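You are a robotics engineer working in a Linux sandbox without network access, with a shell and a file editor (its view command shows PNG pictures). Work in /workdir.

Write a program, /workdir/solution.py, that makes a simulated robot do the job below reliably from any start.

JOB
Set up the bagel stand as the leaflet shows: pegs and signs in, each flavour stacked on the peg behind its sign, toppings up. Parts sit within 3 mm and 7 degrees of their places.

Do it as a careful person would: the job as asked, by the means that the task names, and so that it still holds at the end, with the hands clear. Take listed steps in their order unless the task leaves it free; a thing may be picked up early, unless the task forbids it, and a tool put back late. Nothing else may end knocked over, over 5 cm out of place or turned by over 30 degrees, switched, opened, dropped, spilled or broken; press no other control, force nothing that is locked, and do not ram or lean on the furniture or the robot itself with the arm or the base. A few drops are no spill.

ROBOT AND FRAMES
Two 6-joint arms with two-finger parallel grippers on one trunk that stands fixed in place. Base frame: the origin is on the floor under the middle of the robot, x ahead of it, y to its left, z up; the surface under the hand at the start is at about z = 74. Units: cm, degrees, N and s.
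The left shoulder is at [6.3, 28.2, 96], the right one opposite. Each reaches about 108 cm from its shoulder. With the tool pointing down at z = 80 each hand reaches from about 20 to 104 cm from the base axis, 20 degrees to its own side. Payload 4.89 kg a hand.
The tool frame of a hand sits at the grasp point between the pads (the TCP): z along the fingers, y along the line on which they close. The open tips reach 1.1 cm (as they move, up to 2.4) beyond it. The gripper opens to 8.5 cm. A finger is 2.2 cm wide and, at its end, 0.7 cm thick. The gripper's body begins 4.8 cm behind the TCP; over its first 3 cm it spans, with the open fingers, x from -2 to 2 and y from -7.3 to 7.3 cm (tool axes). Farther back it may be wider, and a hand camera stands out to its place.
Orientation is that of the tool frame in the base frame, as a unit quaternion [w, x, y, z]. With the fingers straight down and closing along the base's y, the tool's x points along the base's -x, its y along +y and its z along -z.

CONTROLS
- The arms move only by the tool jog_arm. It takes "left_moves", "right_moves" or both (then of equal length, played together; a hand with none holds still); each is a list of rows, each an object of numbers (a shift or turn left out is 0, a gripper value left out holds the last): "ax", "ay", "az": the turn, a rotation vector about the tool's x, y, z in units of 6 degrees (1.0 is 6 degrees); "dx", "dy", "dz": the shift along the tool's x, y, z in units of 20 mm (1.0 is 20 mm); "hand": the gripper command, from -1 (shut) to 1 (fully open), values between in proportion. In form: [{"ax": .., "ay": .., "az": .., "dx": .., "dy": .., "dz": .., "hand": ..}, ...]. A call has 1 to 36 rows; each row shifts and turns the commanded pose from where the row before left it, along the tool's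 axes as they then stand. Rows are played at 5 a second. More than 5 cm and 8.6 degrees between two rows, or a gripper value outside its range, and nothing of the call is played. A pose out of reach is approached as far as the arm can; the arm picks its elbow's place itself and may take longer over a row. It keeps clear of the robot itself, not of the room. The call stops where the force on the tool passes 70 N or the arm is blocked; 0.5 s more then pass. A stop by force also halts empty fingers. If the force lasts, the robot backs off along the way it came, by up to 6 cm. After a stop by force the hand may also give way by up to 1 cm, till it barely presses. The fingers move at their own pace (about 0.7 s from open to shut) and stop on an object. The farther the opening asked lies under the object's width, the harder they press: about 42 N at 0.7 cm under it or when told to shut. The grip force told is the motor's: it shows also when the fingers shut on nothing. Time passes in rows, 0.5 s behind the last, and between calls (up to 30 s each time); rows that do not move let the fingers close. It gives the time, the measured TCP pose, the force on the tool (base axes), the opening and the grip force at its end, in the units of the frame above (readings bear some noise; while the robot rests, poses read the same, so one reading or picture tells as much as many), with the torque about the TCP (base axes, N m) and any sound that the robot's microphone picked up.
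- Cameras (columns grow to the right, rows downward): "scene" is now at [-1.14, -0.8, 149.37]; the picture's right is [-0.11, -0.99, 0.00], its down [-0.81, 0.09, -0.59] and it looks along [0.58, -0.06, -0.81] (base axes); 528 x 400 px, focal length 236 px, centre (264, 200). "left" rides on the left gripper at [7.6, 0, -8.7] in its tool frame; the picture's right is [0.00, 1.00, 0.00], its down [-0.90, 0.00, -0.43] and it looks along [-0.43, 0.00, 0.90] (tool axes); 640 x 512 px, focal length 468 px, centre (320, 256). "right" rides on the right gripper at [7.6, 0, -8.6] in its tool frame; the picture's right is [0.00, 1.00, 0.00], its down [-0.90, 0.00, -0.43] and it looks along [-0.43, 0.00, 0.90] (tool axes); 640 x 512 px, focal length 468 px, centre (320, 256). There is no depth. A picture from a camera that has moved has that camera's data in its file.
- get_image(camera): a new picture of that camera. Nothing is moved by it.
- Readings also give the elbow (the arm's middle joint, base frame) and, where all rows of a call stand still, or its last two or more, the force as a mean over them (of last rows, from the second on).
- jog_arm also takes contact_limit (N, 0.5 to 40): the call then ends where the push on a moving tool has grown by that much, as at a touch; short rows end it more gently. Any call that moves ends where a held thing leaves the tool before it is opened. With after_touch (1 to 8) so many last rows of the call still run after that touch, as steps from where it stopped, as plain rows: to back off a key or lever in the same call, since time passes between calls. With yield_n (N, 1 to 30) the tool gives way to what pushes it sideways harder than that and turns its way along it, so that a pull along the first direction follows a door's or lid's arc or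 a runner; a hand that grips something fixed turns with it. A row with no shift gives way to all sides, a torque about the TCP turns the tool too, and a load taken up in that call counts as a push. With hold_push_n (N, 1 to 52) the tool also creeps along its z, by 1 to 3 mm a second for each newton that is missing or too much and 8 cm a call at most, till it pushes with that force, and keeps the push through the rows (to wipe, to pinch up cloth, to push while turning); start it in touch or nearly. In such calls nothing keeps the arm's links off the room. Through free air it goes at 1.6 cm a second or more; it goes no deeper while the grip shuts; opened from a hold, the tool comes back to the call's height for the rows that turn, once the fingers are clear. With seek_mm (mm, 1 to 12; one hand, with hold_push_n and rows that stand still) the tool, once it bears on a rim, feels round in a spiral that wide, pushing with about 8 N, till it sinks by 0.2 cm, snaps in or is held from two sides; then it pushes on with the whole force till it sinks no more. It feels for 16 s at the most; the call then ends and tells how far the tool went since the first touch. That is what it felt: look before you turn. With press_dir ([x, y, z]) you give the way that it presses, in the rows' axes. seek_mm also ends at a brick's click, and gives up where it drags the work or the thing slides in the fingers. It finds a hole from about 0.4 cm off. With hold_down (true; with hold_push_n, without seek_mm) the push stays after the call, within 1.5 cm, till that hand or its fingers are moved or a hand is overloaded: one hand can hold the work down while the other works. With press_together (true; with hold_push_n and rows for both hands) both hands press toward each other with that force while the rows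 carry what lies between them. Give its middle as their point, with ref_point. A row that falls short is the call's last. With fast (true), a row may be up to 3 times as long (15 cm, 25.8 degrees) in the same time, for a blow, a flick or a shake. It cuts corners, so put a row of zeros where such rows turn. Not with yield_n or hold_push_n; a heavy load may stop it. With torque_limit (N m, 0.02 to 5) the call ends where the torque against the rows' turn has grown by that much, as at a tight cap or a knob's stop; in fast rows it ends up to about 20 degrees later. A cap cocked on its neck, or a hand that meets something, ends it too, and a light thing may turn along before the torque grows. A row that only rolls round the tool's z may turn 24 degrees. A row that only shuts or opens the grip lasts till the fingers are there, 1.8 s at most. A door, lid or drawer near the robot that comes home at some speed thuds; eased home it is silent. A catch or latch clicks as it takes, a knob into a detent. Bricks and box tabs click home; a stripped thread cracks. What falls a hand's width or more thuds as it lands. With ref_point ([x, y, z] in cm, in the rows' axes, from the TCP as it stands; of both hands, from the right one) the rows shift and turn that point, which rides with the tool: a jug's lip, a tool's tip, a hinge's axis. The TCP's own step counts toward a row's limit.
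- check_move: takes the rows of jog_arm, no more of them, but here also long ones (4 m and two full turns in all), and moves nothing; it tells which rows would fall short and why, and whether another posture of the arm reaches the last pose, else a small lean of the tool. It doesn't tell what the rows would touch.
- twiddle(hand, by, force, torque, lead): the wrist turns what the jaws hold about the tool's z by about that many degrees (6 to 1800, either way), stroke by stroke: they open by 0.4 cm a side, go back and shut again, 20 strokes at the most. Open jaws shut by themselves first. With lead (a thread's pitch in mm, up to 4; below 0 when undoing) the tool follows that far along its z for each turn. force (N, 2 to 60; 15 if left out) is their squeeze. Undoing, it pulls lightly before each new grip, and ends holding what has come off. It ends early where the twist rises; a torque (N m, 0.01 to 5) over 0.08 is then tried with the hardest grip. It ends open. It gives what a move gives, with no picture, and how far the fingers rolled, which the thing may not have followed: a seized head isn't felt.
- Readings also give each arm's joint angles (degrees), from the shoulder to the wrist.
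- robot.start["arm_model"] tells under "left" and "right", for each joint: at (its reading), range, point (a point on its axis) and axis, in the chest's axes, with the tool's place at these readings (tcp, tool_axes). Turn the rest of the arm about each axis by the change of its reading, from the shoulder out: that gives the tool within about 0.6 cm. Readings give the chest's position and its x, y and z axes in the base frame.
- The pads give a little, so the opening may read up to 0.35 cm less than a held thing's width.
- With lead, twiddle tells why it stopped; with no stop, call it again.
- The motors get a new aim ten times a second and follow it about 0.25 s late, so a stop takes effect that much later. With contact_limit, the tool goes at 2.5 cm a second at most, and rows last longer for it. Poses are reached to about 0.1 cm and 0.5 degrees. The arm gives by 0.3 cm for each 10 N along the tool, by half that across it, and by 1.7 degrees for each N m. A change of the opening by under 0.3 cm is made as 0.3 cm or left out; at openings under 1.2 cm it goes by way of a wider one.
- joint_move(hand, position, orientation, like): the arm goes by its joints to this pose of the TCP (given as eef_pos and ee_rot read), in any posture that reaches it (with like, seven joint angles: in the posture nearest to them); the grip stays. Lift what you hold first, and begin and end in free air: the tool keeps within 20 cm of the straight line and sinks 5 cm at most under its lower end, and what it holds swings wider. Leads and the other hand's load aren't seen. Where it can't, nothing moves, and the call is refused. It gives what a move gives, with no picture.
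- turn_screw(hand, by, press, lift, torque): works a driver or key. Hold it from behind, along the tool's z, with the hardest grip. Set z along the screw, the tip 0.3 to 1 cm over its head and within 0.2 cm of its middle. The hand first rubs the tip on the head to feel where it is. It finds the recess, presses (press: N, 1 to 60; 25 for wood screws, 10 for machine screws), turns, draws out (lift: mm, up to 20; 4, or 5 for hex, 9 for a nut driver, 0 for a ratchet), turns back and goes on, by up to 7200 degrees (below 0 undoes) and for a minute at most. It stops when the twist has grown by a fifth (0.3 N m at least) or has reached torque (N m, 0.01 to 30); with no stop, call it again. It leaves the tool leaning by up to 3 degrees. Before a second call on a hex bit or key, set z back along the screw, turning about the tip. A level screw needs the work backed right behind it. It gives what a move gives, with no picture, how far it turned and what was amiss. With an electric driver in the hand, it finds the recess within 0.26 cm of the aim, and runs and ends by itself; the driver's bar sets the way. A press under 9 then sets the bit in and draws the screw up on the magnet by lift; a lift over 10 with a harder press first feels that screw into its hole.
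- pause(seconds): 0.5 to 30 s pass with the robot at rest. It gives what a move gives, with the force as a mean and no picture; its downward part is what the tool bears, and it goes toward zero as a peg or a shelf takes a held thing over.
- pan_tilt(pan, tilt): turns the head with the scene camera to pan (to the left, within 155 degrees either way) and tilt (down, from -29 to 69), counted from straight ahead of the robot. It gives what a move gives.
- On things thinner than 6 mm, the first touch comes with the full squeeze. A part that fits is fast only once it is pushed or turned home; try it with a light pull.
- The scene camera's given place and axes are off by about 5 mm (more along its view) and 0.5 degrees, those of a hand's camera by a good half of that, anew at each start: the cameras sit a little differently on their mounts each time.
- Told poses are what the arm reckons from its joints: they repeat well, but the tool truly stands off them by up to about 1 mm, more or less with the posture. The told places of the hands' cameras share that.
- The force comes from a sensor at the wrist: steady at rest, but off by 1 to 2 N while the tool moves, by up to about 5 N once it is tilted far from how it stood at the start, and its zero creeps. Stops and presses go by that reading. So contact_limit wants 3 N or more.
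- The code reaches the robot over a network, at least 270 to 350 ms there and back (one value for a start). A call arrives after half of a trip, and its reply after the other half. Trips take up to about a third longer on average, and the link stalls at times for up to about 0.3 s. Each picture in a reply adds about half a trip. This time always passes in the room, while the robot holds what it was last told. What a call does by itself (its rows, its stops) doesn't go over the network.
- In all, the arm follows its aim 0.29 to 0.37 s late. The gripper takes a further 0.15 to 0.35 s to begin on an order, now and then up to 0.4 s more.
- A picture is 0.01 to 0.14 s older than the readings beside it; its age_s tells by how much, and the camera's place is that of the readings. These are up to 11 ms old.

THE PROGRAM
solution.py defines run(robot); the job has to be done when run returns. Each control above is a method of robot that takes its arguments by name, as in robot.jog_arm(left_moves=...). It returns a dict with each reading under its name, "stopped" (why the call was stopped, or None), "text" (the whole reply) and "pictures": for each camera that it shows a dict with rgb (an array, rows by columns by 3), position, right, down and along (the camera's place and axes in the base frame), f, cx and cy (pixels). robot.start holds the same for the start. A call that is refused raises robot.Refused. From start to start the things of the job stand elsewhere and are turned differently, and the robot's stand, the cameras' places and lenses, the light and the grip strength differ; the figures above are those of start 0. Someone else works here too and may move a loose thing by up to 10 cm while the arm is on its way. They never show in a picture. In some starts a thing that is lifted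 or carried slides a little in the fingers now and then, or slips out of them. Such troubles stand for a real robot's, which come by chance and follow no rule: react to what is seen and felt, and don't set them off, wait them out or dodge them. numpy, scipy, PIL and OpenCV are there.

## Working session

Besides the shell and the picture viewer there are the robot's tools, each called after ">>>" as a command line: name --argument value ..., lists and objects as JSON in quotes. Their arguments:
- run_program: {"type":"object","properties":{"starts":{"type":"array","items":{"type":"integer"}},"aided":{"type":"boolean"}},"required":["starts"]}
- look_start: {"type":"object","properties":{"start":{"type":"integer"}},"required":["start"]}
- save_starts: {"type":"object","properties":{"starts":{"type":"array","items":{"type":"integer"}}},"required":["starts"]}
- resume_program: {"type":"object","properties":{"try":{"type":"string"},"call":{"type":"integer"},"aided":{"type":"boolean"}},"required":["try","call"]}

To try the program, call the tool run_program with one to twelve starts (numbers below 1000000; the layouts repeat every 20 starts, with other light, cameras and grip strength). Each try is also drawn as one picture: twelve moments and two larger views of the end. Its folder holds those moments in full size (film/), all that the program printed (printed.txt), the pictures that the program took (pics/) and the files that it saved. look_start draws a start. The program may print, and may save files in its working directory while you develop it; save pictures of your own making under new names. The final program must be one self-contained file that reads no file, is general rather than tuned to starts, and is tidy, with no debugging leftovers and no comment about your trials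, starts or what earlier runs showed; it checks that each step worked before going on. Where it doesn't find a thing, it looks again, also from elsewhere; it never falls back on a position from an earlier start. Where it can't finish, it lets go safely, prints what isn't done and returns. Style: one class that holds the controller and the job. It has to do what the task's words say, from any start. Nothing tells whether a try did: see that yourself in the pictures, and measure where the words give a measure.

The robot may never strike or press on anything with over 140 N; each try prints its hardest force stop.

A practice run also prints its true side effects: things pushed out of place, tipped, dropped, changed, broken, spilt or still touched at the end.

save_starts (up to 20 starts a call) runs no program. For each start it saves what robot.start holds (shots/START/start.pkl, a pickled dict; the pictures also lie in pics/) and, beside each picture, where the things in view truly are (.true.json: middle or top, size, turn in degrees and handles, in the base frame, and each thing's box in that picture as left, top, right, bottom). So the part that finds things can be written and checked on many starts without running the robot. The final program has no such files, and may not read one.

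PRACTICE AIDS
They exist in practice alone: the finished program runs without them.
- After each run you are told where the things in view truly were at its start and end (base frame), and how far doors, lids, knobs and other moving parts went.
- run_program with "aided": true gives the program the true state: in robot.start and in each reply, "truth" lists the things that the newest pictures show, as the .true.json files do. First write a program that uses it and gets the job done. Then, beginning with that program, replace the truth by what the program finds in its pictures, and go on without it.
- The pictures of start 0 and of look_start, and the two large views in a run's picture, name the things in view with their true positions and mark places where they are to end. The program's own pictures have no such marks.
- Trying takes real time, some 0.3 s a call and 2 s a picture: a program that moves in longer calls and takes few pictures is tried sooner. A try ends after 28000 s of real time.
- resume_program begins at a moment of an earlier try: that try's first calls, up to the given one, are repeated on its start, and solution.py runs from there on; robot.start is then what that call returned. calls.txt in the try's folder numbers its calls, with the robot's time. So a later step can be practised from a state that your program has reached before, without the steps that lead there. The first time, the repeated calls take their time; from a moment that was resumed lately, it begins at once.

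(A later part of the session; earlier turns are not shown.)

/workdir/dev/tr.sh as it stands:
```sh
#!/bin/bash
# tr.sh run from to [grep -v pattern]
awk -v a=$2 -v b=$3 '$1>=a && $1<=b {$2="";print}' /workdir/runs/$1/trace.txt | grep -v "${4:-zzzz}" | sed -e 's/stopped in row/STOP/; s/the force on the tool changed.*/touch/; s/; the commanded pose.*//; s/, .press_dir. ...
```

```bash
cd /workdir; for s in 3 6 9; do echo == $s; grep "ATTEMPT\|plan\|PLAN\|PRINT\|FAULT\|  inspect\|shoves" runs/028_start$s/trace.txt | cut -c1-175 | sed 's/array//g; s/  */ /g' | tail -n +8 | awk '!/ATTEMPT/ || NR<3' | tail -42; done
```

```text
== 3
 281 578.8 FAULT drop at row 4 [71.2 -2.84 80.49]
 303 617.8 inspect sesame sign [71.41 1.37 74.5 ] -> (([71.58, 1.4 , 74.2 ]), ([-0., 1., -0.]), 'err [-0.02 0.1 0. ] tilt 90')
 305 624.0 plan left 10.26 seat [ 70.14 1.72 76.22 -6.51 -29.28 0. -12.54] [ 47.97 -7.89 78.77 52.85 -28.4 0. -118.26]
 325 670.3 plan right 2.11 seat [ 74.02 -6.86 78.93 0. 0. -0. -20.43] [ 56.66 -10.26 79.33 0. -0. 0. 61.77]
 334 693.0 FAULT drop at row 22 [ 56.61 -10.19 79.84]
 354 730.5 inspect beetroot sign [57.49 -8.91 76.97] -> (([57.52, -8.84, 76.8 ]), ([-0., -1., -0.]), 'err [ 0.02 0.06 -0. ] tilt 90')
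 357 736.8 plan left 7.01 seat [ 58.78 -6.72 78.52 -51.62 30.59 0. 59.35] [ 55.85 -11.77 79.77 26.43 -14.19 0. 61.77]
 379 797.9 PRINT beetroot sign: the base was not found again
 395 837.0 inspect beetroot sign [ 42.91 -16.03 74.63] -> (([ 42.99, -15.98, 74.2 ]), ([ 0., -1., 0.]), 'err [-0.01 0.02 0. ] tilt 90')
 396 837.0 plan right 5.62 seat [ 45.46 -16.01 75.92 0.69 60. -0. -0.66] [ 55.8 -11.84 79.77 26.41 -14.24 0. 61.67]
 412 872.7 PRINT beetroot sign: the base was not found again
 427 906.5 inspect beetroot sign [ 45.3 -19.12 78.8 ] -> (([ 45.26, -17.39, 74.2 ]), ([-0., -1., 0.]), 'err [-0.04 0.01 0. ] tilt 90')
 428 906.5 plan right 5.70 seat [ 46.48 -19.53 75.92 52.12 29.72 -0. -60.31] [ 55.8 -11.84 79.77 26.41 -14.24 0. 61.67]
 444 943.5 PRINT beetroot sign: the base was not found again
 459 976.9 inspect beetroot sign [ 42.09 -17.43 75.07] -> (([ 42.25, -17.39, 74.2 ]), ([-0., 1., 0.]), 'err [-0.05 0.01 0. ] tilt 90')
 460 976.9 plan right 9.67 seat [ 43.5 -19.52 75.92 51.81 30.26 -0. -59.71] [ 55.8 -11.84 79.77 26.41 -14.24 0. 61.67]
 475 1010.5 inspect beetroot sign [ 37.31 -12.38 80.39] -> (([36.38, -9.77, 74.2 ]), ([0., 1., 0.]), 'err [-0.02 0.03 -0. ] tilt 90')
 476 1010.5 plan right 9.65 seat [ 37.62 -11.9 75.92 51.91 30.09 -0. -59.9 ] [ 55.8 -11.84 79.77 26.41 -14.24 0. 61.67]
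 492 1049.2 PRINT beetroot sign: the base was not found again
 507 1082.1 inspect beetroot sign [ 42.26 -20.72 78.56] -> (([ 42.19, -19.03, 74.2 ]), ([0., 1., 0.]), 'err [-0.01 0.07 0. ] tilt 90')
 508 1082.1 plan right 10.53 seat [ 42.92 -20.3 76.22 25.93 15.09 -0. -59.81] [ 55.66 -12.11 78.77 52.82 -28.47 0. 61.67]
 524 1120.3 PRINT beetroot sign: the base was not found again
 539 1152.1 inspect beetroot sign [ 43.53 -17.52 75.48] -> (([ 43.75, -17.48, 74.2 ]), ([-0., 1., 0.]), 'err [-0.05 0.02 0. ] tilt 90')
 540 1152.1 plan right 10.31 seat [ 45.22 -17.48 76.22 -0. 30. 0. 0. ] [ 55.66 -12.11 78.77 52.82 -28.47 0. 61.67]
 556 1187.5 PRINT beetroot sign: the base was not found again
 571 1218.8 inspect beetroot sign [ 44.54 -16.31 80.55] -> (([ 43.71, -15.94, 74.2 ]), ([ 0., -1., 0.]), 'err [0.01 0.06 0. ] tilt 90')
 572 1218.8 plan right 7.12 seat [ 46.18 -15.96 75.92 0.34 60. -0. -0.33] [ 55.8 -11.84 79.77 26.41 -14.24 0. 61.67]
 588 1254.2 PRINT beetroot sign: the base was not found again
 603 1287.2 inspect beetroot sign [ 42.49 -20.46 79.72] -> (([ 42.29, -18.93, 74.2 ]), ([0., 1., 0.]), 'err [-0.01 0.07 0. ] tilt 90')
 608 1295.8 plan right 11.16 seat [ 43.51 -21.08 75.92 52.19 29.59 -0. -60.45] [ 55.83 -11.83 79.77 26.42 -14.21 0. 61.72]
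 624 1332.1 PRINT beetroot sign: the base was not found again
 639 1365.0 inspect beetroot sign [ 40.52 -17.42 75.42] -> (([ 40.74, -17.35, 74.2 ]), ([0., 1., 0.]), 'err [0.04 0.05 0. ] tilt 90')
 640 1365.0 plan right 10.53 seat [ 41.49 -18.62 76.22 25.87 15.2 -0. -59.57] [ 55.69 -12.1 78.77 52.84 -28.43 0. 61.72]
 656 1402.5 PRINT beetroot sign: the base was not found again
 671 1434.2 inspect beetroot sign [ 46.28 -18.03 79.11] -> (([ 45.24, -17.67, 74.2 ]), ([-0., 1., 0.]), 'err [-0.06 0.03 0. ] tilt 90')
 672 1434.2 plan right 9.63 seat [ 47.71 -17.68 75.92 0.4 60. -0. -0.38] [ 55.83 -11.83 79.77 26.42 -14.21 0. 61.72]
 688 1469.6 PRINT beetroot sign: the base was not found again
 703 1502.2 inspect beetroot sign [ 42.21 -16.38 75.24] -> (([ 42.33, -16.28, 74.2 ]), ([0., 1., 0.]), 'err [0.03 0.02 0. ] tilt 90')
 704 1502.2 plan right 11.17 seat [ 43.56 -18.42 75.92 51.89 30.12 -0. -59.87] [ 55.83 -11.83 79.77 26.42 -14.21 0. 61.72]
 728 1553.4 PRINT beetroot sign: the base was not found again
 737 1575.6 PRINT The bagel stand is set up.
 737 1575.6 PRINT clock 1576 cpu 70 calls 737 pics 269 attempts 24 drops 6
== 6
 279 586.7 FAULT drop at row 26 [56.01 0.22 80.47]
 309 653.7 inspect sesame sign [53.82 0.28 77.22] -> (([53.89, 0.31, 76.8 ]), ([ 0., -1., 0.]), 'err [-0.01 0.11 0. ] tilt 90')
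 310 653.7 plan right 2.21 ASIDE [52.05 0.12 78.75 -1.55 14.92 0. 5.92] [43.95 17.61 76.3 -7.5 12.99 0. 30. ]
 332 701.8 inspect sesame sign [45.57 18.55 74.37] -> (([45.57, 18.57, 74.2 ]), ([-0., -1., -0.]), 'err [0.07 0.07 0. ] tilt 90')
 333 701.8 plan left 0.90 ASIDE [44.37 17.86 75.93 -0. -0. 0. 30.35] [44.15 18.54 76.08 0. -0. 0. 0. ]
 354 743.1 inspect sesame sign [45.55 18.59 74.22] -> (([45.49, 18.53, 74.2 ]), ([ 0., -1., -0.]), 'err [0.09 0.03 0. ] tilt 90')
 355 743.1 plan left 0.70 ASIDE [44.09 18.53 75.93 0. -0. 0. 0.09] [45.65 18.54 76.08 0. -0. 0. 0. ]
 376 783.6 inspect sesame sign [47.16 18.52 74.2 ] -> (([47.08, 18.5 , 74.2 ]), ([ 0., 1., -0.]), 'err [ 0.08 -0. 0. ] tilt 90')
 377 783.6 plan left 1.27 ASIDE [ 47.08 18.5 76.11 -0. -0. 0. -89.47] [ 47.05 18.54 76.26 0. -0. 0. -30. ]
 398 827.3 inspect sesame sign [47.1 18.51 74.22] -> (([46.97, 18.5 , 74.2 ]), ([ 0., 1., -0.]), 'err [-0.03 0. 0. ] tilt 90')
 399 827.3 plan left 0.73 ASIDE [ 46.97 18.5 76.11 -0. -0. 0. -30.21] [ 45.55 18.54 76.26 0. -0. 0. -30. ]
 409 846.4 PRINT sesame sign: the sesame sign did not come along
 424 874.1 inspect sesame sign [46.67 18.76 76.21] -> (([46.99, 18.67, 74.2 ]), ([-0., -1., 0.]), 'err [-0.01 0.07 0. ] tilt 90')
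 425 874.1 plan left 1.23 ASIDE [46.28 17.47 75.93 -0. -0. 0. 59.33] [45.65 18.54 76.08 0. -0. 0. 0. ]
 446 915.5 inspect sesame sign [47.1 18.59 74.22] -> (([47.01, 18.55, 74.2 ]), ([ 0., 1., -0.]), 'err [0.01 0.05 0. ] tilt 90')
 447 915.5 plan left 2.20 ASIDE [45.61 18.53 75.93 -0. -0. 0. 0.64] [44.15 18.54 76.08 0. -0. 0. 0. ]
 468 956.4 inspect sesame sign [45.6 18.54 74.23] -> (([45.47, 18.48, 74.2 ]), ([ 0., 1., -0.]), 'err [-0.03 -0.02 0. ] tilt 90')
 469 956.4 plan left 2.51 ASIDE [ 45.46 18.08 76.32 -15. 0.06 0. 89.76] [45.2 18.34 76.47 -7.5 12.99 0. 30. ]
 490 1000.0 inspect sesame sign [45.59 18.5 74.21] -> (([45.54, 18.45, 74.2 ]), ([ 0., -1., -0.]), 'err [0.04 0.05 0. ] tilt 90')
 491 1000.0 plan left 2.94 seat [ 64.62 -1.3 78.93 -0. 0. 0. -168.98] [55.06 9.03 79.33 0. 0. -0. 5.83]
 500 1021.4 FAULT drop at row 1 [64.15 -1. 80.5 ]
 515 1046.6 plan left 3.19 seat [64.61 -1.43 78.93 -0. 0. 0. 11.08] [ 55.06 9.03 79.33 0. 0. -0. -174.17]
 539 1101.4 plan left 0.91 ASIDE [ 44.85 19.67 75.93 -0. -0. 0. -60.54] [ 44.34 19.24 76.08 0. -0. 0. -30. ]
 560 1142.3 inspect sesame sign [45.57 18.52 74.22] -> (([45.46, 18.5 , 74.2 ]), ([ 0., 1., -0.]), 'err [-0.04 -0. 0. ] tilt 90')
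 561 1142.3 plan left 0.69 ASIDE [ 44.25 19.19 75.93 -0. -0. 0. -29.79] [ 44.34 19.24 76.08 0. -0. 0. -30. ]
 582 1182.8 inspect sesame sign [45.63 18.5 74.2 ] -> (([45.53, 18.49, 74.2 ]), ([-0., -1., -0.]), 'err [ 0.03 -0.01 0. ] tilt 90')
 583 1182.8 plan left 1.69 ASIDE [ 45.53 18.49 76.11 -0. -0. 0. -120.42] [ 47.05 18.54 76.26 0. -0. 0. -30. ]
 604 1228.2 inspect sesame sign [47.04 18.48 74.21] -> (([46.92, 18.48, 74.2 ]), ([-0., -1., -0.]), 'err [ 0.02 -0.02 0. ] tilt 90')
 605 1228.2 plan left 2.25 ASIDE [ 46.92 18.48 76.11 -0. -0. 0. -30.25] [ 47.05 18.54 76.26 0. -0. 0. -30. ]
 626 1269.3 inspect sesame sign [47.06 18.48 74.19] -> (([46.95, 18.43, 74.2 ]), ([ 0., 1., -0.]), 'err [-0.05 0.03 0. ] tilt 90')
 628 1274.8 plan right 2.69 ASIDE [ 46.95 18.43 76.11 -0. -0. 0. 149.87] [45.55 18.54 76.26 0. -0. 0. 60. ]
 650 1322.5 inspect sesame sign [45.55 18.54 74.34] -> (([45.53, 18.52, 74.2 ]), ([-0., -1., -0.]), 'err [0.03 0.02 0. ] tilt 90')
 651 1322.5 plan left 2.19 ASIDE [ 44.32 19.22 75.93 -0. -0. 0. -30.28] [ 44.34 19.24 76.08 0. -0. 0. -30. ]
 672 1362.4 inspect sesame sign [45.6 18.48 74.21] -> (([45.49, 18.47, 74.2 ]), ([-0., -1., -0.]), 'err [-0.01 0.07 0. ] tilt 90')
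 673 1362.4 plan left 2.67 ASIDE [ 44.33 19.14 76.22 14.91 26.03 -0. -29.8 ] [ 44.39 19.21 76.37 15. 25.98 -0. -30. ]
 694 1403.3 inspect sesame sign [45.55 18.55 74.19] -> (([45.52, 18.47, 74.2 ]), ([-0., -1., -0.]), 'err [ 0.02 -0.03 0. ] tilt 90')
 696 1408.8 plan right 2.66 ASIDE [ 44.31 19.17 75.93 -0. -0. 0. 149.71] [45.55 19.94 76.08 0. -0. 0. 90. ]
 718 1456.4 inspect sesame sign [45.55 18.47 74.31] -> (([45.53, 18.42, 74.2 ]), ([-0., 1., 0.]), 'err [0.03 0.02 0. ] tilt 90')
 719 1456.4 plan left 1.25 ASIDE [ 45.52 19.82 75.93 0. -0. 0. -89.63] [ 45.84 19.24 76.08 0. -0. 0. -30. ]
 740 1500.0 inspect sesame sign [47.07 18.5 74.2 ] -> (([46.94, 18.5 , 74.2 ]), ([-0., -1., -0.]), 'err [ 0.04 -0. 0. ] tilt 90')
 745 1518.3 PRINT Not in place: sesame sign
 745 1518.3 PRINT clock 1518 cpu 65 calls 745 pics 245 attempts 29 drops 6
== 9
 269 544.0 PRINT flax sign: the fingers met something on their way to the flax sign
 288 587.6 inspect flax sign [ 61.4 -19.43 74.42] -> (([ 61.43, -19.41, 74.2 ]), ([-0., 1., 0.]), 'err [ 0.03 -0.01 0. ] tilt 90')
 292 593.3 plan left 15.09 seat [ 59.45 -19.55 76.14 3.15 -44.89 0. 4.01] [ 35.82 -5.24 79.29 34.73 -28.61 0. -129.48]
 298 606.7 PRINT flax sign: the fingers met something on their way to the flax sign
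 317 650.7 inspect flax sign [ 61.36 -19.44 74.73] -> (([ 61.43, -19.41, 74.2 ]), ([ 0., -1., -0.]), 'err [ 0.03 -0.01 0. ] tilt 90')
 321 656.4 plan left 12.04 seat [ 59.45 -19.56 76.14 3.23 -44.88 0. -175.89] [ 35.82 -5.24 79.29 34.73 -28.61 0. 50.52]
 327 672.7 PRINT flax sign: the fingers met something on their way to the flax sign
 346 715.7 inspect flax sign [ 61.39 -19.46 74.44] -> (([ 61.44, -19.42, 74.2 ]), ([-0., 1., -0.]), 'err [ 0.04 -0.02 0. ] tilt 90')
 350 721.4 plan left 16.67 seat [ 59.45 -19.56 76.14 3.21 -44.89 0. 4.09] [ 35.82 -5.24 79.29 34.73 -28.61 0. -129.48]
 356 736.1 PRINT flax sign: the fingers met something on their way to the flax sign
 375 778.1 inspect flax sign [ 61.34 -19.49 75.14] -> (([ 61.44, -19.41, 74.2 ]), ([-0., 1., -0.]), 'err [ 0.04 -0.01 0. ] tilt 90')
 379 783.7 plan left 17.54 seat [ 59.45 -19.55 76.14 3.05 -44.9 0. -176.12] [ 35.82 -5.24 79.29 34.73 -28.61 0. 50.52]
 385 799.9 PRINT flax sign: the fingers met something on their way to the flax sign
 404 843.5 inspect flax sign [ 61.35 -19.46 74.92] -> (([ 61.44, -19.41, 74.2 ]), ([ 0., -1., -0.]), 'err [ 0.04 -0.01 0. ] tilt 90')
 408 849.0 plan left 14.09 seat [ 59.45 -19.55 76.14 3.15 -44.89 0. 4.01] [ 35.82 -5.24 79.29 34.73 -28.61 0. -129.48]
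 414 864.0 PRINT flax sign: the fingers met something on their way to the flax sign
 433 905.8 inspect flax sign [ 61.32 -19.49 75. ] -> (([ 61.43, -19.43, 74.2 ]), ([ 0., -1., 0.]), 'err [ 0.03 -0.03 0. ] tilt 90')
 434 905.8 plan right 1.30 seat [70.02 1.21 78.93 0. 0. -0. -0.62] [43.85 -9.34 79.33 -0. -0. 0. 50.52]
 443 925.1 FAULT drop at row 5 [ 66.2 -10.39 82.49]
 467 969.5 inspect sesame sign [62.7 -5.85 74.38] -> (([62.72, -5.73, 74.2 ]), ([ 0., 1., -0.]), 'err [0.02 0.07 0. ] tilt 90')
 468 969.5 plan right 1.59 ASIDE [62.72 -5.73 76.11 -0. -0. 0. 90.7 ] [59.42 2.95 76.26 0. -0. 0. 60. ]
 489 1011.3 inspect sesame sign [59.44 2.95 74.34] -> (([59.45, 2.98, 74.2 ]), ([-0., 1., -0.]), 'err [0.05 0.08 0. ] tilt 90')
 491 1017.5 plan left 10.12 seat [ 58.19 3.72 76.22 -15.15 -25.9 0. -30.32] [ 42.56 -10.9 78.77 46.31 -38.15 0. -129.48]
 512 1063.3 plan right 1.78 seat [69.71 -7.42 78.93 0. 0. -0. -0.78] [ 50.67 -14.81 79.33 -0. -0. 0. 49.92]
 521 1085.9 FAULT drop at row 18 [ 47.65 -18.4 80.51]
 541 1122.7 inspect beetroot sign [ 41.68 -18.71 79.67] -> (([ 43.23, -17.44, 74.2 ]), ([-0., -1., 0.]), 'err [ 0.03 -0.04 0. ] tilt 90')
 543 1128.3 plan left 7.21 seat [ 42.08 -18.35 76.22 18.74 -23.42 0. 38.66] [ 49.31 -16.32 78.77 45.66 -38.92 0. -130.44]
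 567 1178.2 plan left 14.51 seat [ 59.45 -19.56 76.14 3.06 -44.9 0. -176.1 ] [ 35.96 -4.9 79.29 34.29 -29.14 0. 49.65]
 585 1227.0 PRINT flax sign: the base was not found again
 600 1261.4 inspect flax sign [37.21 19.52 74.86] -> (([37.29, 19.45, 74.2 ]), ([-0., 1., -0.]), 'err [-0.01 0.05 0. ] tilt 90')
 601 1261.4 plan left 10.00 seat [ 39.42 20.69 75.92 -29.99 51.97 0. 29.99] [ 36.11 -4.73 79.77 22.86 -19.43 0. 49.65]
 617 1299.6 PRINT flax sign: the base was not found again
 632 1335.6 inspect flax sign [38.72 19.66 75.07] -> (([38.82, 19.58, 74.2 ]), ([ 0., -1., 0.]), 'err [ 0.02 -0.02 0. ] tilt 90')
 633 1335.6 plan left 5.91 seat [ 40.05 21.72 75.92 -51.94 30.03 0. 59.96] [ 36.11 -4.73 79.77 22.86 -19.43 0. 49.65]
 649 1373.6 PRINT flax sign: the base was not found again
 664 1408.8 inspect flax sign [38.5 18.12 76.14] -> (([38.75, 17.99, 74.2 ]), ([-0., 1., -0.]), 'err [ 0.05 -0.01 0. ] tilt 90')
 666 1408.8 plan left 10.49 seat [ 39.73 19.71 76.14 -39.07 22.32 0. 60.26] [ 35.96 -4.9 79.29 34.29 -29.14 0. 49.65]
 682 1447.0 PRINT flax sign: the base was not found again
 697 1482.4 inspect flax sign [38.61 22.72 75.18] -> (([38.74, 22.62, 74.2 ]), ([-0., 1., 0.]), 'err [0.04 0.02 0. ] tilt 90')
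 698 1482.4 plan left 9.90 seat [ 39.97 24.76 75.92 -51.97 29.99 0. 60.01] [ 36.11 -4.73 79.77 22.86 -19.43 0. 49.65]
 721 1533.1 PRINT The bagel stand is set up.
 721 1533.1 PRINT clock 1533 cpu 78 calls 721 pics 255 attempts 25 drops 6
```

```bash
cd /workdir; W=190 dev/tr.sh 028_start3 357 380 "detect"; echo; W=190 dev/tr.sh 028_start9 225 300 "detect\|match" | head -90
```

```text
357  plan left 7.01 seat [ 58.78 -6.72 78.52 -51.62 30.59 0. 59.35] [ 55.85 -11.77 79.77 26.43 -14.19 0. 61.77]
358  jog l 18 [62.88 0.06 83.01] w 6.73 0.0 F [ 2.3 4.4 -0.3]
359  look 126 left approach
359  match beetroot sign approach 1.00 moved [-0.08 -0.11 -0. ] [ 0. -0. 0.1] err [-0.06 -0.05 -0. ] tilt 90
360  jog l 4 [60.12 -4.49 80.07] w 6.73 0.1 F [2.3 3.8 0.5]
361  look 127 left approach
361  match beetroot sign approach 1.00 moved [ 0.09 0.11 -0. ] [ 0. -0. -0.1] err [ 0.03 0.05 -0. ] tilt 90
362  jog l 7 [58.83 -6.84 78.43] w 6.73 0.1 F [ 2.1 3.6 -0.5] {'contact_limit': 5}
363  look 128 left approach
363  match beetroot sign approach 1.00 moved [ 0. 0. -0.] [ 0. -0. -0.2] err [ 0.04 0.06 -0. ] tilt 90
364  jog l 5 [58.87 -6.88 78.53] w 5.62 18.1 F [1.8 3.3 3.3]
365  jog l 4 [58.84 -6.88 81. ] w 5.62 18.5 F [ 2.8 2.9 -0.7]
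366  jog l 30 [ 55.8 -12.04 82.13] w 5.62 18.5 F [-0.6 -1.9 0.3]
367  look 129 left insert
367  match base check_base 0.87 moved [-0.03 -0.06 -0. ] [ 0. 0. -0.1] err [-0.04 0.02 -0. ] tilt 0
367  match beetroot sign check_hold 1.00 moved [ 0.03 -0.01 -0.29] [-0. -0. 0.] err [ 0.08 0.22 -0.11] tilt 0
368  jog l 1 [ 55.8 -12.05 82.44] w 5.62 18.7 F [-0.1 -1.8 -0.7]
369  jog l 9 [ 55.81 -12.15 81.34] w 5.62 18.6 F [-0.6 -2.4 0.6] {'contact_limit': 10} STOP 7 (left hand): touch
370  jog l 3 [ 56.1 -12.48 80.86] w 5.62 18.5 F [-2.2 0.1 8.5] {'hold_push_n': 8, 'seek_mm': 4
371  jog l 2 [ 56.05 -12.45 82.03] w 5.62 18.3 F [-1. -1.8 -0.3]
372  jog l 1 [ 55.74 -12.08 82.47] w 5.62 18.0 F [-0.7 -2.1 0.3]
373  look 130 left insert
373  match base check_base 0.52 moved [ 0.04 0.05 -0. ] [-0. 0. 0.1] err [-0. 0.07 -0. ] tilt 0
373  match base check_base 0.24 moved [-0.02 0.02 -0. ] [-0. 0. -0.] err [-0.06 0.04 -0. ] tilt 0
374  jog l 17 [ 56.33 -6.03 105.11] w 5.62 18.6 F [ 1.5 0.1 -0.2]
375  look 131 left view<refind_base<insert
375  match base find_base 0.21 moved [ 1.11 1.34 -0. ] [-0. -0. 0.3] err [0.71 1.69 0. ] tilt 0
375  match base find_base 0.28 moved [ 0.61 -0.34 0. ] [0. 0. 0.4] err [0.21 0. 0. ] tilt 0
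375  match base find_base 0.32 moved [-2.25 -0.45 -0. ] [0. 0. 0.] err [ 9.13 29.21 0. ] tilt 0
375  match base find_base 0.00 moved [0. 0. 0.] [0. 0. 0.] err [11.38 29.66 0. ] tilt 0
375  match base find_base 0.01 moved [0. 0. 0.] [0. 0. 0.] err [ 13.1 -29.7 0. ] tilt 0
375  match base find_base 0.32 moved [-0.87 2.26 -0. ] [-0. -0. 0.] err [ 12.23 -27.44 -0. ] tilt 0
376  jog l 12 [ 51.28 -2.17 110.57] w 5.62 17.8 F [ 1.1 -0.3 0. ]
377  look 132 left view<refind_base<insert
377  match base find_base 0.26 moved [ 0.8 1.51 -0. ] [-0. -0. 0.1] err [0.81 1.63 0. ] tilt 0
377  match base find_base 0.39 moved [ 0.01 0.01 -0. ] [0. 0. 0.] err [0.03 0.14 0. ] tilt 0
377  match base find_base 0.22 moved [ 0.78 -2.41 0. ] [-0. 0. 0.4] err [-8.39 2.71 0. ] tilt 0
377  match base find_base 0.19 moved [ 2.22 0.69 -0. ] [-0. -0. 0.4] err [-6.94 5.81 0. ] tilt 0
377  match base find_base 0.26 moved [2.03 0.85 0. ] [-0. -0. -0.1] err [ 5.33 -0.81 0. ] tilt 0
377  match base find_base 0.24 moved [-2.07 -0.8 0. ] [-0. 0. 0.1] err [ 1.23 -2.46 0. ] tilt 0
378  jog l 20 [ 50.54 -8.84 116.95] w 5.62 18.4 F [ 0.3 0.3 -0.4]
379  look 133 left view<refind_base<insert
379  match base find_base 0.38 moved [ 0.01 -0.02 -0. ] [0. 0. 0.] err [0.1 0.03 0. ] tilt 0
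379  match base find_base 0.25 moved [ 1.17 1.33 -0. ] [ 0. 0. -0.1] err [1.25 1.38 0. ] tilt 0
379  match base find_base 0.11 moved [ 0.38 -0.55 0. ] [-0. 0. 1.3] err [10.22 2.31 0. ] tilt 0
379  match base find_base 0.07 moved [-0.18 -0.29 -0. ] [ 0. -0. -0.1] err [9.66 2.58 0. ] tilt 0
379  match base find_base 0.07 moved [-0.11 -0.28 -0. ] [ 0. -0. 0.1] err [-3.12 9.5 0. ] tilt 0
379  match base find_base 0.23 moved [-1.59 0.48 -0. ] [-0. 0. -0.2] err [-4.6 10.25 0. ] tilt 0
379  PRINT beetroot sign: the base was not found again
380  jog l 18 [ 44.81 -16.08 78.58] w 5.62 18.6 F [2.4 3.2 0.9]

225  jog r 14 [ 55.15 -20.45 90.62] w 8.51 0.1 F [ 0.2 0.3 -0.7]
226  look 76 right view<inspect<search
227  jog r 7 [ 63.62 -19.11 91.69] w 8.51 0.1 F [ 1.5 -0.5 0.6]
228  look 77 right view<inspect<search
229  jog r 15 [ 61.17 -26.54 90.27] w 8.51 0.0 F [ 0.8 0.1 -0.3]
230  look 78 right view<inspect<search
230  top flax sign p93 0.205 seen 1.00 halves 298 13 z [-1. -0.07 0. ] FLIPPED
230  inspect flax sign [ 61.38 -19.46 74.65] -> (array([ 61.44, -19.42, 74.2 ]), array([ 0., -1., 0.]), 'err [ 0.04 -0.02 0. ] tilt 90')
230  ATTEMPT flax sign [-8.8 -4.4 2. ]
231  jog r 15 [ 41.96 -50.02 106.07] w 8.51 0.0 F [ 0.9 -0.3 -0.1]
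232  unreachable left hand would fall short: row 9, 10 (row 9: the arm would meet the other arm; short by 2.7 cm and 17.0 degrees; no clear posture reaches the last pose from here; it does w
233  unreachable right hand would fall short: row 9 (row 9: the arm would meet the robot's body; short by 3.5 cm and 0.0 degrees; no clear posture reaches the last pose from here; it does wi
234  plan left 9.57 seat [ 59.46 -19.56 76.14 3.1 -44.89 0. 3.95] [ 35.82 -5.24 79.29 34.73 -28.61 0. -129.48]
235  jog l 25 [ 52.88 -19.96 82.62] w 6.73 0.0 F [-2. -1.1 3.1]
236  look 79 left approach
237  jog l 4 [ 57.23 -19.8 78.67] w 6.73 0.0 F [-2.2 -0.6 2.9]
238  look 80 left approach
239  jog l 8 [ 59.07 -19.5 76.54] w 6.73 0.0 F [-1.3 -0.8 3.1] {'contact_limit': 5} STOP 8 (left hand): touch
240  jog l 4 [ 54.56 -19.73 81.19] w 6.73 0.1 F [-1.5 -0.2 2.7]
240  PRINT flax sign: the fingers met something on their way to the flax sign
241  jog l 22 [ 41.77 50.05 105.88] w 8.51 0.1 F [ 0.5 -0.2 1. ]
242  jog r 16 [ 63.38 -7.89 118.93] w 8.51 0.0 F [1. 0.1 0.6]
243  look 81 right view<overview<recover
244  jog r 9 [63.68 -2.06 97.32] w 8.51 0.0 F [0. 0. 0.2]
245  look 82 right view<note_rack<recover
246  jog r 8 [64.62 -8. 98.59] w 8.51 0.0 F [0.5 0.2 0.1]
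247  look 83 right view<note_rack<recover
248  jog r 8 [ 62.43 -14.64 96.62] w 8.51 0.0 F [ 0.4 -0.2 -0.6]
249  look 84 right view<note_rack<recover
250  jog r 9 [ 60.34 -19.55 106.99] w 8.51 0.1 F [1.3 0. 0.5]
251  look 85 right view<sightings<search
252  jog r 15 [ 58.52 -11.14 92.43] w 8.51 0.0 F [ 0.5 -0.6 0.1]
253  look 86 right view<inspect<search
254  jog r 14 [ 55.21 -20.5 90.43] w 8.51 0.0 F [0.2 0.1 0. ]
255  look 87 right view<inspect<search
256  jog r 7 [ 63.59 -19.1 91.42] w 8.51 0.0 F [1. 0. 1.2]
257  look 88 right view<inspect<search
258  jog r 15 [ 61.25 -28.31 92.49] w 8.51 0.0 F [ 0.8 0.4 -1.1]
259  look 89 right view<inspect<search
259  top flax sign p93 0.207 seen 1.00 halves 13 300 z [-1. -0.07 0. ]
259  inspect flax sign [ 61.39 -19.48 74.42] -> (array([ 61.44, -19.42, 74.2 ]), array([-0., 1., 0.]), 'err [ 0.04 -0.02 0. ] tilt 90')
259  ATTEMPT flax sign [-8.8 -4.4 2. ]
260  jog r 15 [ 41.96 -50.01 106.13] w 8.51 0.1 F [ 0.5 -0.1 -0.3]
261  unreachable left hand would fall short: row 9, 10 (row 9: the arm would meet the other arm; short by 2.8 cm and 17.0 degrees; no clear posture reaches the last pose from here; it does w
262  unreachable right hand would fall short: row 9 (row 9: the arm would meet the robot's body; short by 3.5 cm and 0.0 degrees; no clear posture reaches the last pose from here; it does wi
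263  plan left 14.54 seat [ 59.46 -19.56 76.14 3.11 -44.89 0. -176.03] [ 35.82 -5.24 79.29 34.73 -28.61 0. 50.52]
264  jog l 32 [ 52.79 -19.82 82.3 ] w 6.73 0.0 F [-1.9 -1.2 3. ]
265  look 90 left approach
266  jog l 3 [ 57.28 -19.68 78.54] w 6.73 0.0 F [-1.6 -1.5 3.4]
267  look 91 left approach
268  jog l 7 [ 59.27 -19.56 76.31] w 6.73 0.2 F [-1.9 -1.4 2.8] {'contact_limit': 5} STOP 7 (left hand): touch
269  jog l 4 [ 54.51 -19.64 81.15] w 6.73 0.1 F [-1.4 -0.8 2.3]
269  PRINT flax sign: the fingers met something on their way to the flax sign
270  jog l 29 [ 42.25 50.22 105.8 ] w 8.51 0.0 F [0.4 0.2 1. ]
271  jog r 16 [ 63.41 -7.88 118.99] w 8.51 0.1 F [ 0.6 -0.4 0.5]
272  look 92 right view<overview<recover
273  jog r 9 [63.65 -2.05 97.35] w 8.51 0.1 F [-0.3 -0.3 -0.2]
274  look 93 right view<note_rack<recover
275  jog r 8 [64.55 -7.97 98.59] w 8.51 0.1 F [-0.1 0.3 0.3]
276  look 94 right view<note_rack<recover
277  jog r 8 [ 62.46 -14.59 96.72] w 8.51 0.0 F [-0.2 -0.1 -0.9]
278  look 95 right view<note_rack<recover
279  jog r 9 [ 60.24 -19.54 106.91] w 8.51 0.0 F [1. 0. 0.2]
280  look 96 right view<sightings<search
281  jog r 15 [ 58.53 -11.06 92.44] w 8.51 0.0 F [-0.6 -0.4 0.4]
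282  look 97 right view<inspect<search
283  jog r 14 [ 55.21 -20.39 90.44] w 8.51 0.0 F [0.4 0.3 0.1]
284  look 98 right view<inspect<search
285  jog r 7 [ 63.57 -19.09 91.36] w 8.51 0.0 F [ 0.4 -0.4 0.5]
286  look 99 right view<inspect<search
287  jog r 15 [ 61.32 -28.21 92.54] w 8.51 0.0 F [ 0.9 0.1 -0.1]
288  look 100 right view<inspect<search
288  top flax sign p93 0.210 seen 1.00 halves 296 12 z [-1. -0.07 0. ] FLIPPED
288  inspect flax sign [ 61.4 -19.43 74.42] -> (array([ 61.43, -19.41, 74.2 ]), array([-0., 1., 0.]), 'err [ 0.03 -0.01 0. ] tilt 90')
288  ATTEMPT flax sign [-8.8 -4.4 2. ]
289  jog r 15 [ 41.95 -49.96 106.13] w 8.51 0.1 F [ 0.7 -0.4 -0.1]
290  unreachable left hand would fall short: row 9, 10 (row 9: the arm would meet the other arm; short by 2.7 cm and 16.0 degrees; no clear posture reaches the last pose from here; it does w
291  unreachable right hand would fall short: row 9 (row 9: the arm would meet the robot's body; short by 3.5 cm and 0.0 degrees; no clear posture reaches the last pose from here; it does wi
292  plan left 15.09 seat [ 59.45 -19.55 76.14 3.15 -44.89 0. 4.01] [ 35.82 -5.24 79.29 34.73 -28.61 0. -129.48]
293  jog l 25 [ 52.95 -19.86 82.52] w 6.73 0.0 F [-1.5 -0.7 3.5]
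294  look 101 left approach
295  jog l 4 [ 57.25 -19.79 78.52] w 6.73 0.1 F [-2.2 -1.1 3.1]
296  look 102 left approach
297  jog l 7 [ 57.85 -19.71 78. ] w 6.73 0.0 F [-1.8 -0.9 3.2] {'contact_limit': 5} STOP 4 (left hand): the arm was blocked (forearm on something outside)
298  jog l 3 [ 54.49 -19.89 81.34] w 6.73 0.1 F [-1.4 -0.2 3.4]
298  PRINT flax sign: the fingers met something on their way to the flax sign
299  jog l 22 [ 42.14 50.08 105.8 ] w 8.51 0.1 F [0.3 0.2 0.4]
300  jog r 16 [ 63.5 -7.94 118.98] w 8.51 0.1 F [ 1.1 -0.3 0.2]
```

```bash
cd /workdir; grep "STOP\|stopped" runs/028_start9/trace.txt | cut -c1-330 | sed -n 1,24p; grep "check_base" runs/028_start9/trace.txt | cut -c1-150 | awk 'NR%3==0' | head -20; cd dev; D=0 python3 rp.py 0.6 028_start3:129,130,131,132,133 028_start9:91
```

```text
 210  415.5     jog l 8 [ 57.27 -20.66  79.74] w 6.73 0.1 F [-2.  -1.4  2.4] {'contact_limit': 5} stopped in row 5 (left hand): the arm was blocked (forearm on something outside); the commanded pose is now the measured one 
 239  478.5     jog l 8 [ 59.07 -19.5   76.54] w 6.73 0.0 F [-1.3 -0.8  3.1] {'contact_limit': 5} stopped in row 8 (left hand): the force on the tool changed by as much as was asked; the commanded pose now lies on the row's line, as far along as the tool got 
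 268  542.2     jog l 7 [ 59.27 -19.56  76.31] w 6.73 0.2 F [-1.9 -1.4  2.8] {'contact_limit': 5} stopped in row 7 (left hand): the force on the tool changed by as much as was asked; the commanded pose now lies on the row's line, as far along as the tool got 
 297  605.1     jog l 7 [ 57.85 -19.71  78.  ] w 6.73 0.0 F [-1.8 -0.9  3.2] {'contact_limit': 5} stopped in row 4 (left hand): the arm was blocked (forearm on something outside); the commanded pose is now the measured one 
 326  671.0     jog l 7 [ 59.27 -19.62  76.38] w 6.73 0.0 F [-1.8 -1.   3.4] {'contact_limit': 5} stopped in row 7 (left hand): the force on the tool changed by as much as was asked; the commanded pose now lies on the row's line, as far along as the tool got 
 355  734.5     jog l 7 [ 59.45 -19.55  76.31] w 6.73 0.1 F [-1.7 -0.6  3.3] {'contact_limit': 5} stopped in row 7 (left hand): the force on the tool changed by as much as was asked; the commanded pose now lies on the row's line, as far along as the tool got 
 356  736.1     jog l 4 [ 57.56 -19.7   78.12] w 6.73 0.0 F [-1.4 -0.8  3.5]  stopped in row 4 (left hand): the arm was blocked (forearm on something outside); the commanded pose is now the measured one 
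 384  798.1     jog l 7 [ 59.28 -19.59  76.28] w 6.73 0.1 F [-1.9 -0.6  3.4] {'contact_limit': 5} stopped in row 7 (left hand): the force on the tool changed by as much as was asked; the commanded pose now lies on the row's line, as far along as the tool got 
 413  862.2     jog l 7 [ 59.31 -19.56  76.27] w 6.73 0.1 F [-2.  -0.3  3. ] {'contact_limit': 5} stopped in row 7 (left hand): the force on the tool changed by as much as was asked; the commanded pose now lies on the row's line, as far along as the tool got 
 573 1195.7     jog l 7 [ 59.36 -19.61  76.33] w 6.73 0.0 F [-1.5 -0.4  2.7] {'contact_limit': 5} stopped in row 7 (left hand): the force on the tool changed by as much as was asked; the commanded pose now lies on the row's line, as far along as the tool got 
 576 1200.6     jog l 4 [ 59.3  -19.67  78.31] w 5.59 18.2 F [-1.3 -0.1  2.3]  stopped in row 4 (left hand): the arm was blocked (forearm on something outside); the commanded pose is now the measured one 
 115  229.3     match base check_base 1.00 moved [0.01 0.02 0.  ] [-0. -0. -0.] err [0.08 0.01 0.  ] tilt 0
 175  348.5     match base check_base 0.95 moved [-0.06  0.03  0.  ] [-0. -0.  0.] err [0.04 0.06 0.  ] tilt 0
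 529 1098.5     match base check_base 0.87 moved [-0.03  0.03 -0.  ] [-0.  -0.  -0.1] err [ 0.04 -0.05  0.  ] tilt 0
 553 1151.6     match base check_base 0.74 moved [-0.04 -0.01 -0.  ] [-0.  0.  0.] err [ 0.04 -0.03  0.  ] tilt 0
 563 1174.1     match base check_base 0.87 moved [-0.02 -0.03 -0.  ] [-0.  -0.   0.1] err [ 0.07 -0.05  0.  ] tilt 0
 579 1212.1     match base check_base 0.07 moved [0. 0. 0.] [ 0. -0.  0.] err [-0.02 -0.06  0.  ] tilt 0
 643 1358.9     match base check_base 0.52 moved [0.04 0.08 0.  ] [-0.   0.  -0.2] err [0.01 0.01 0.  ] tilt 0
 676 1432.2     match base check_base 0.06 moved [0. 0. 0.] [ 0. -0.  0.] err [-0.02 -0.06  0.  ] tilt 0
 716 1519.6     match base check_base 0.68 moved [0.06 0.01 0.  ] [ 0. -0.  0.] err [0.08 0.01 0.  ] tilt 0
 720 1527.9     match base check_base 0.17 moved [-0.19  0.33  0.  ] [0. 0. 0.] err [-0.17  0.32  0.  ] tilt 0
```

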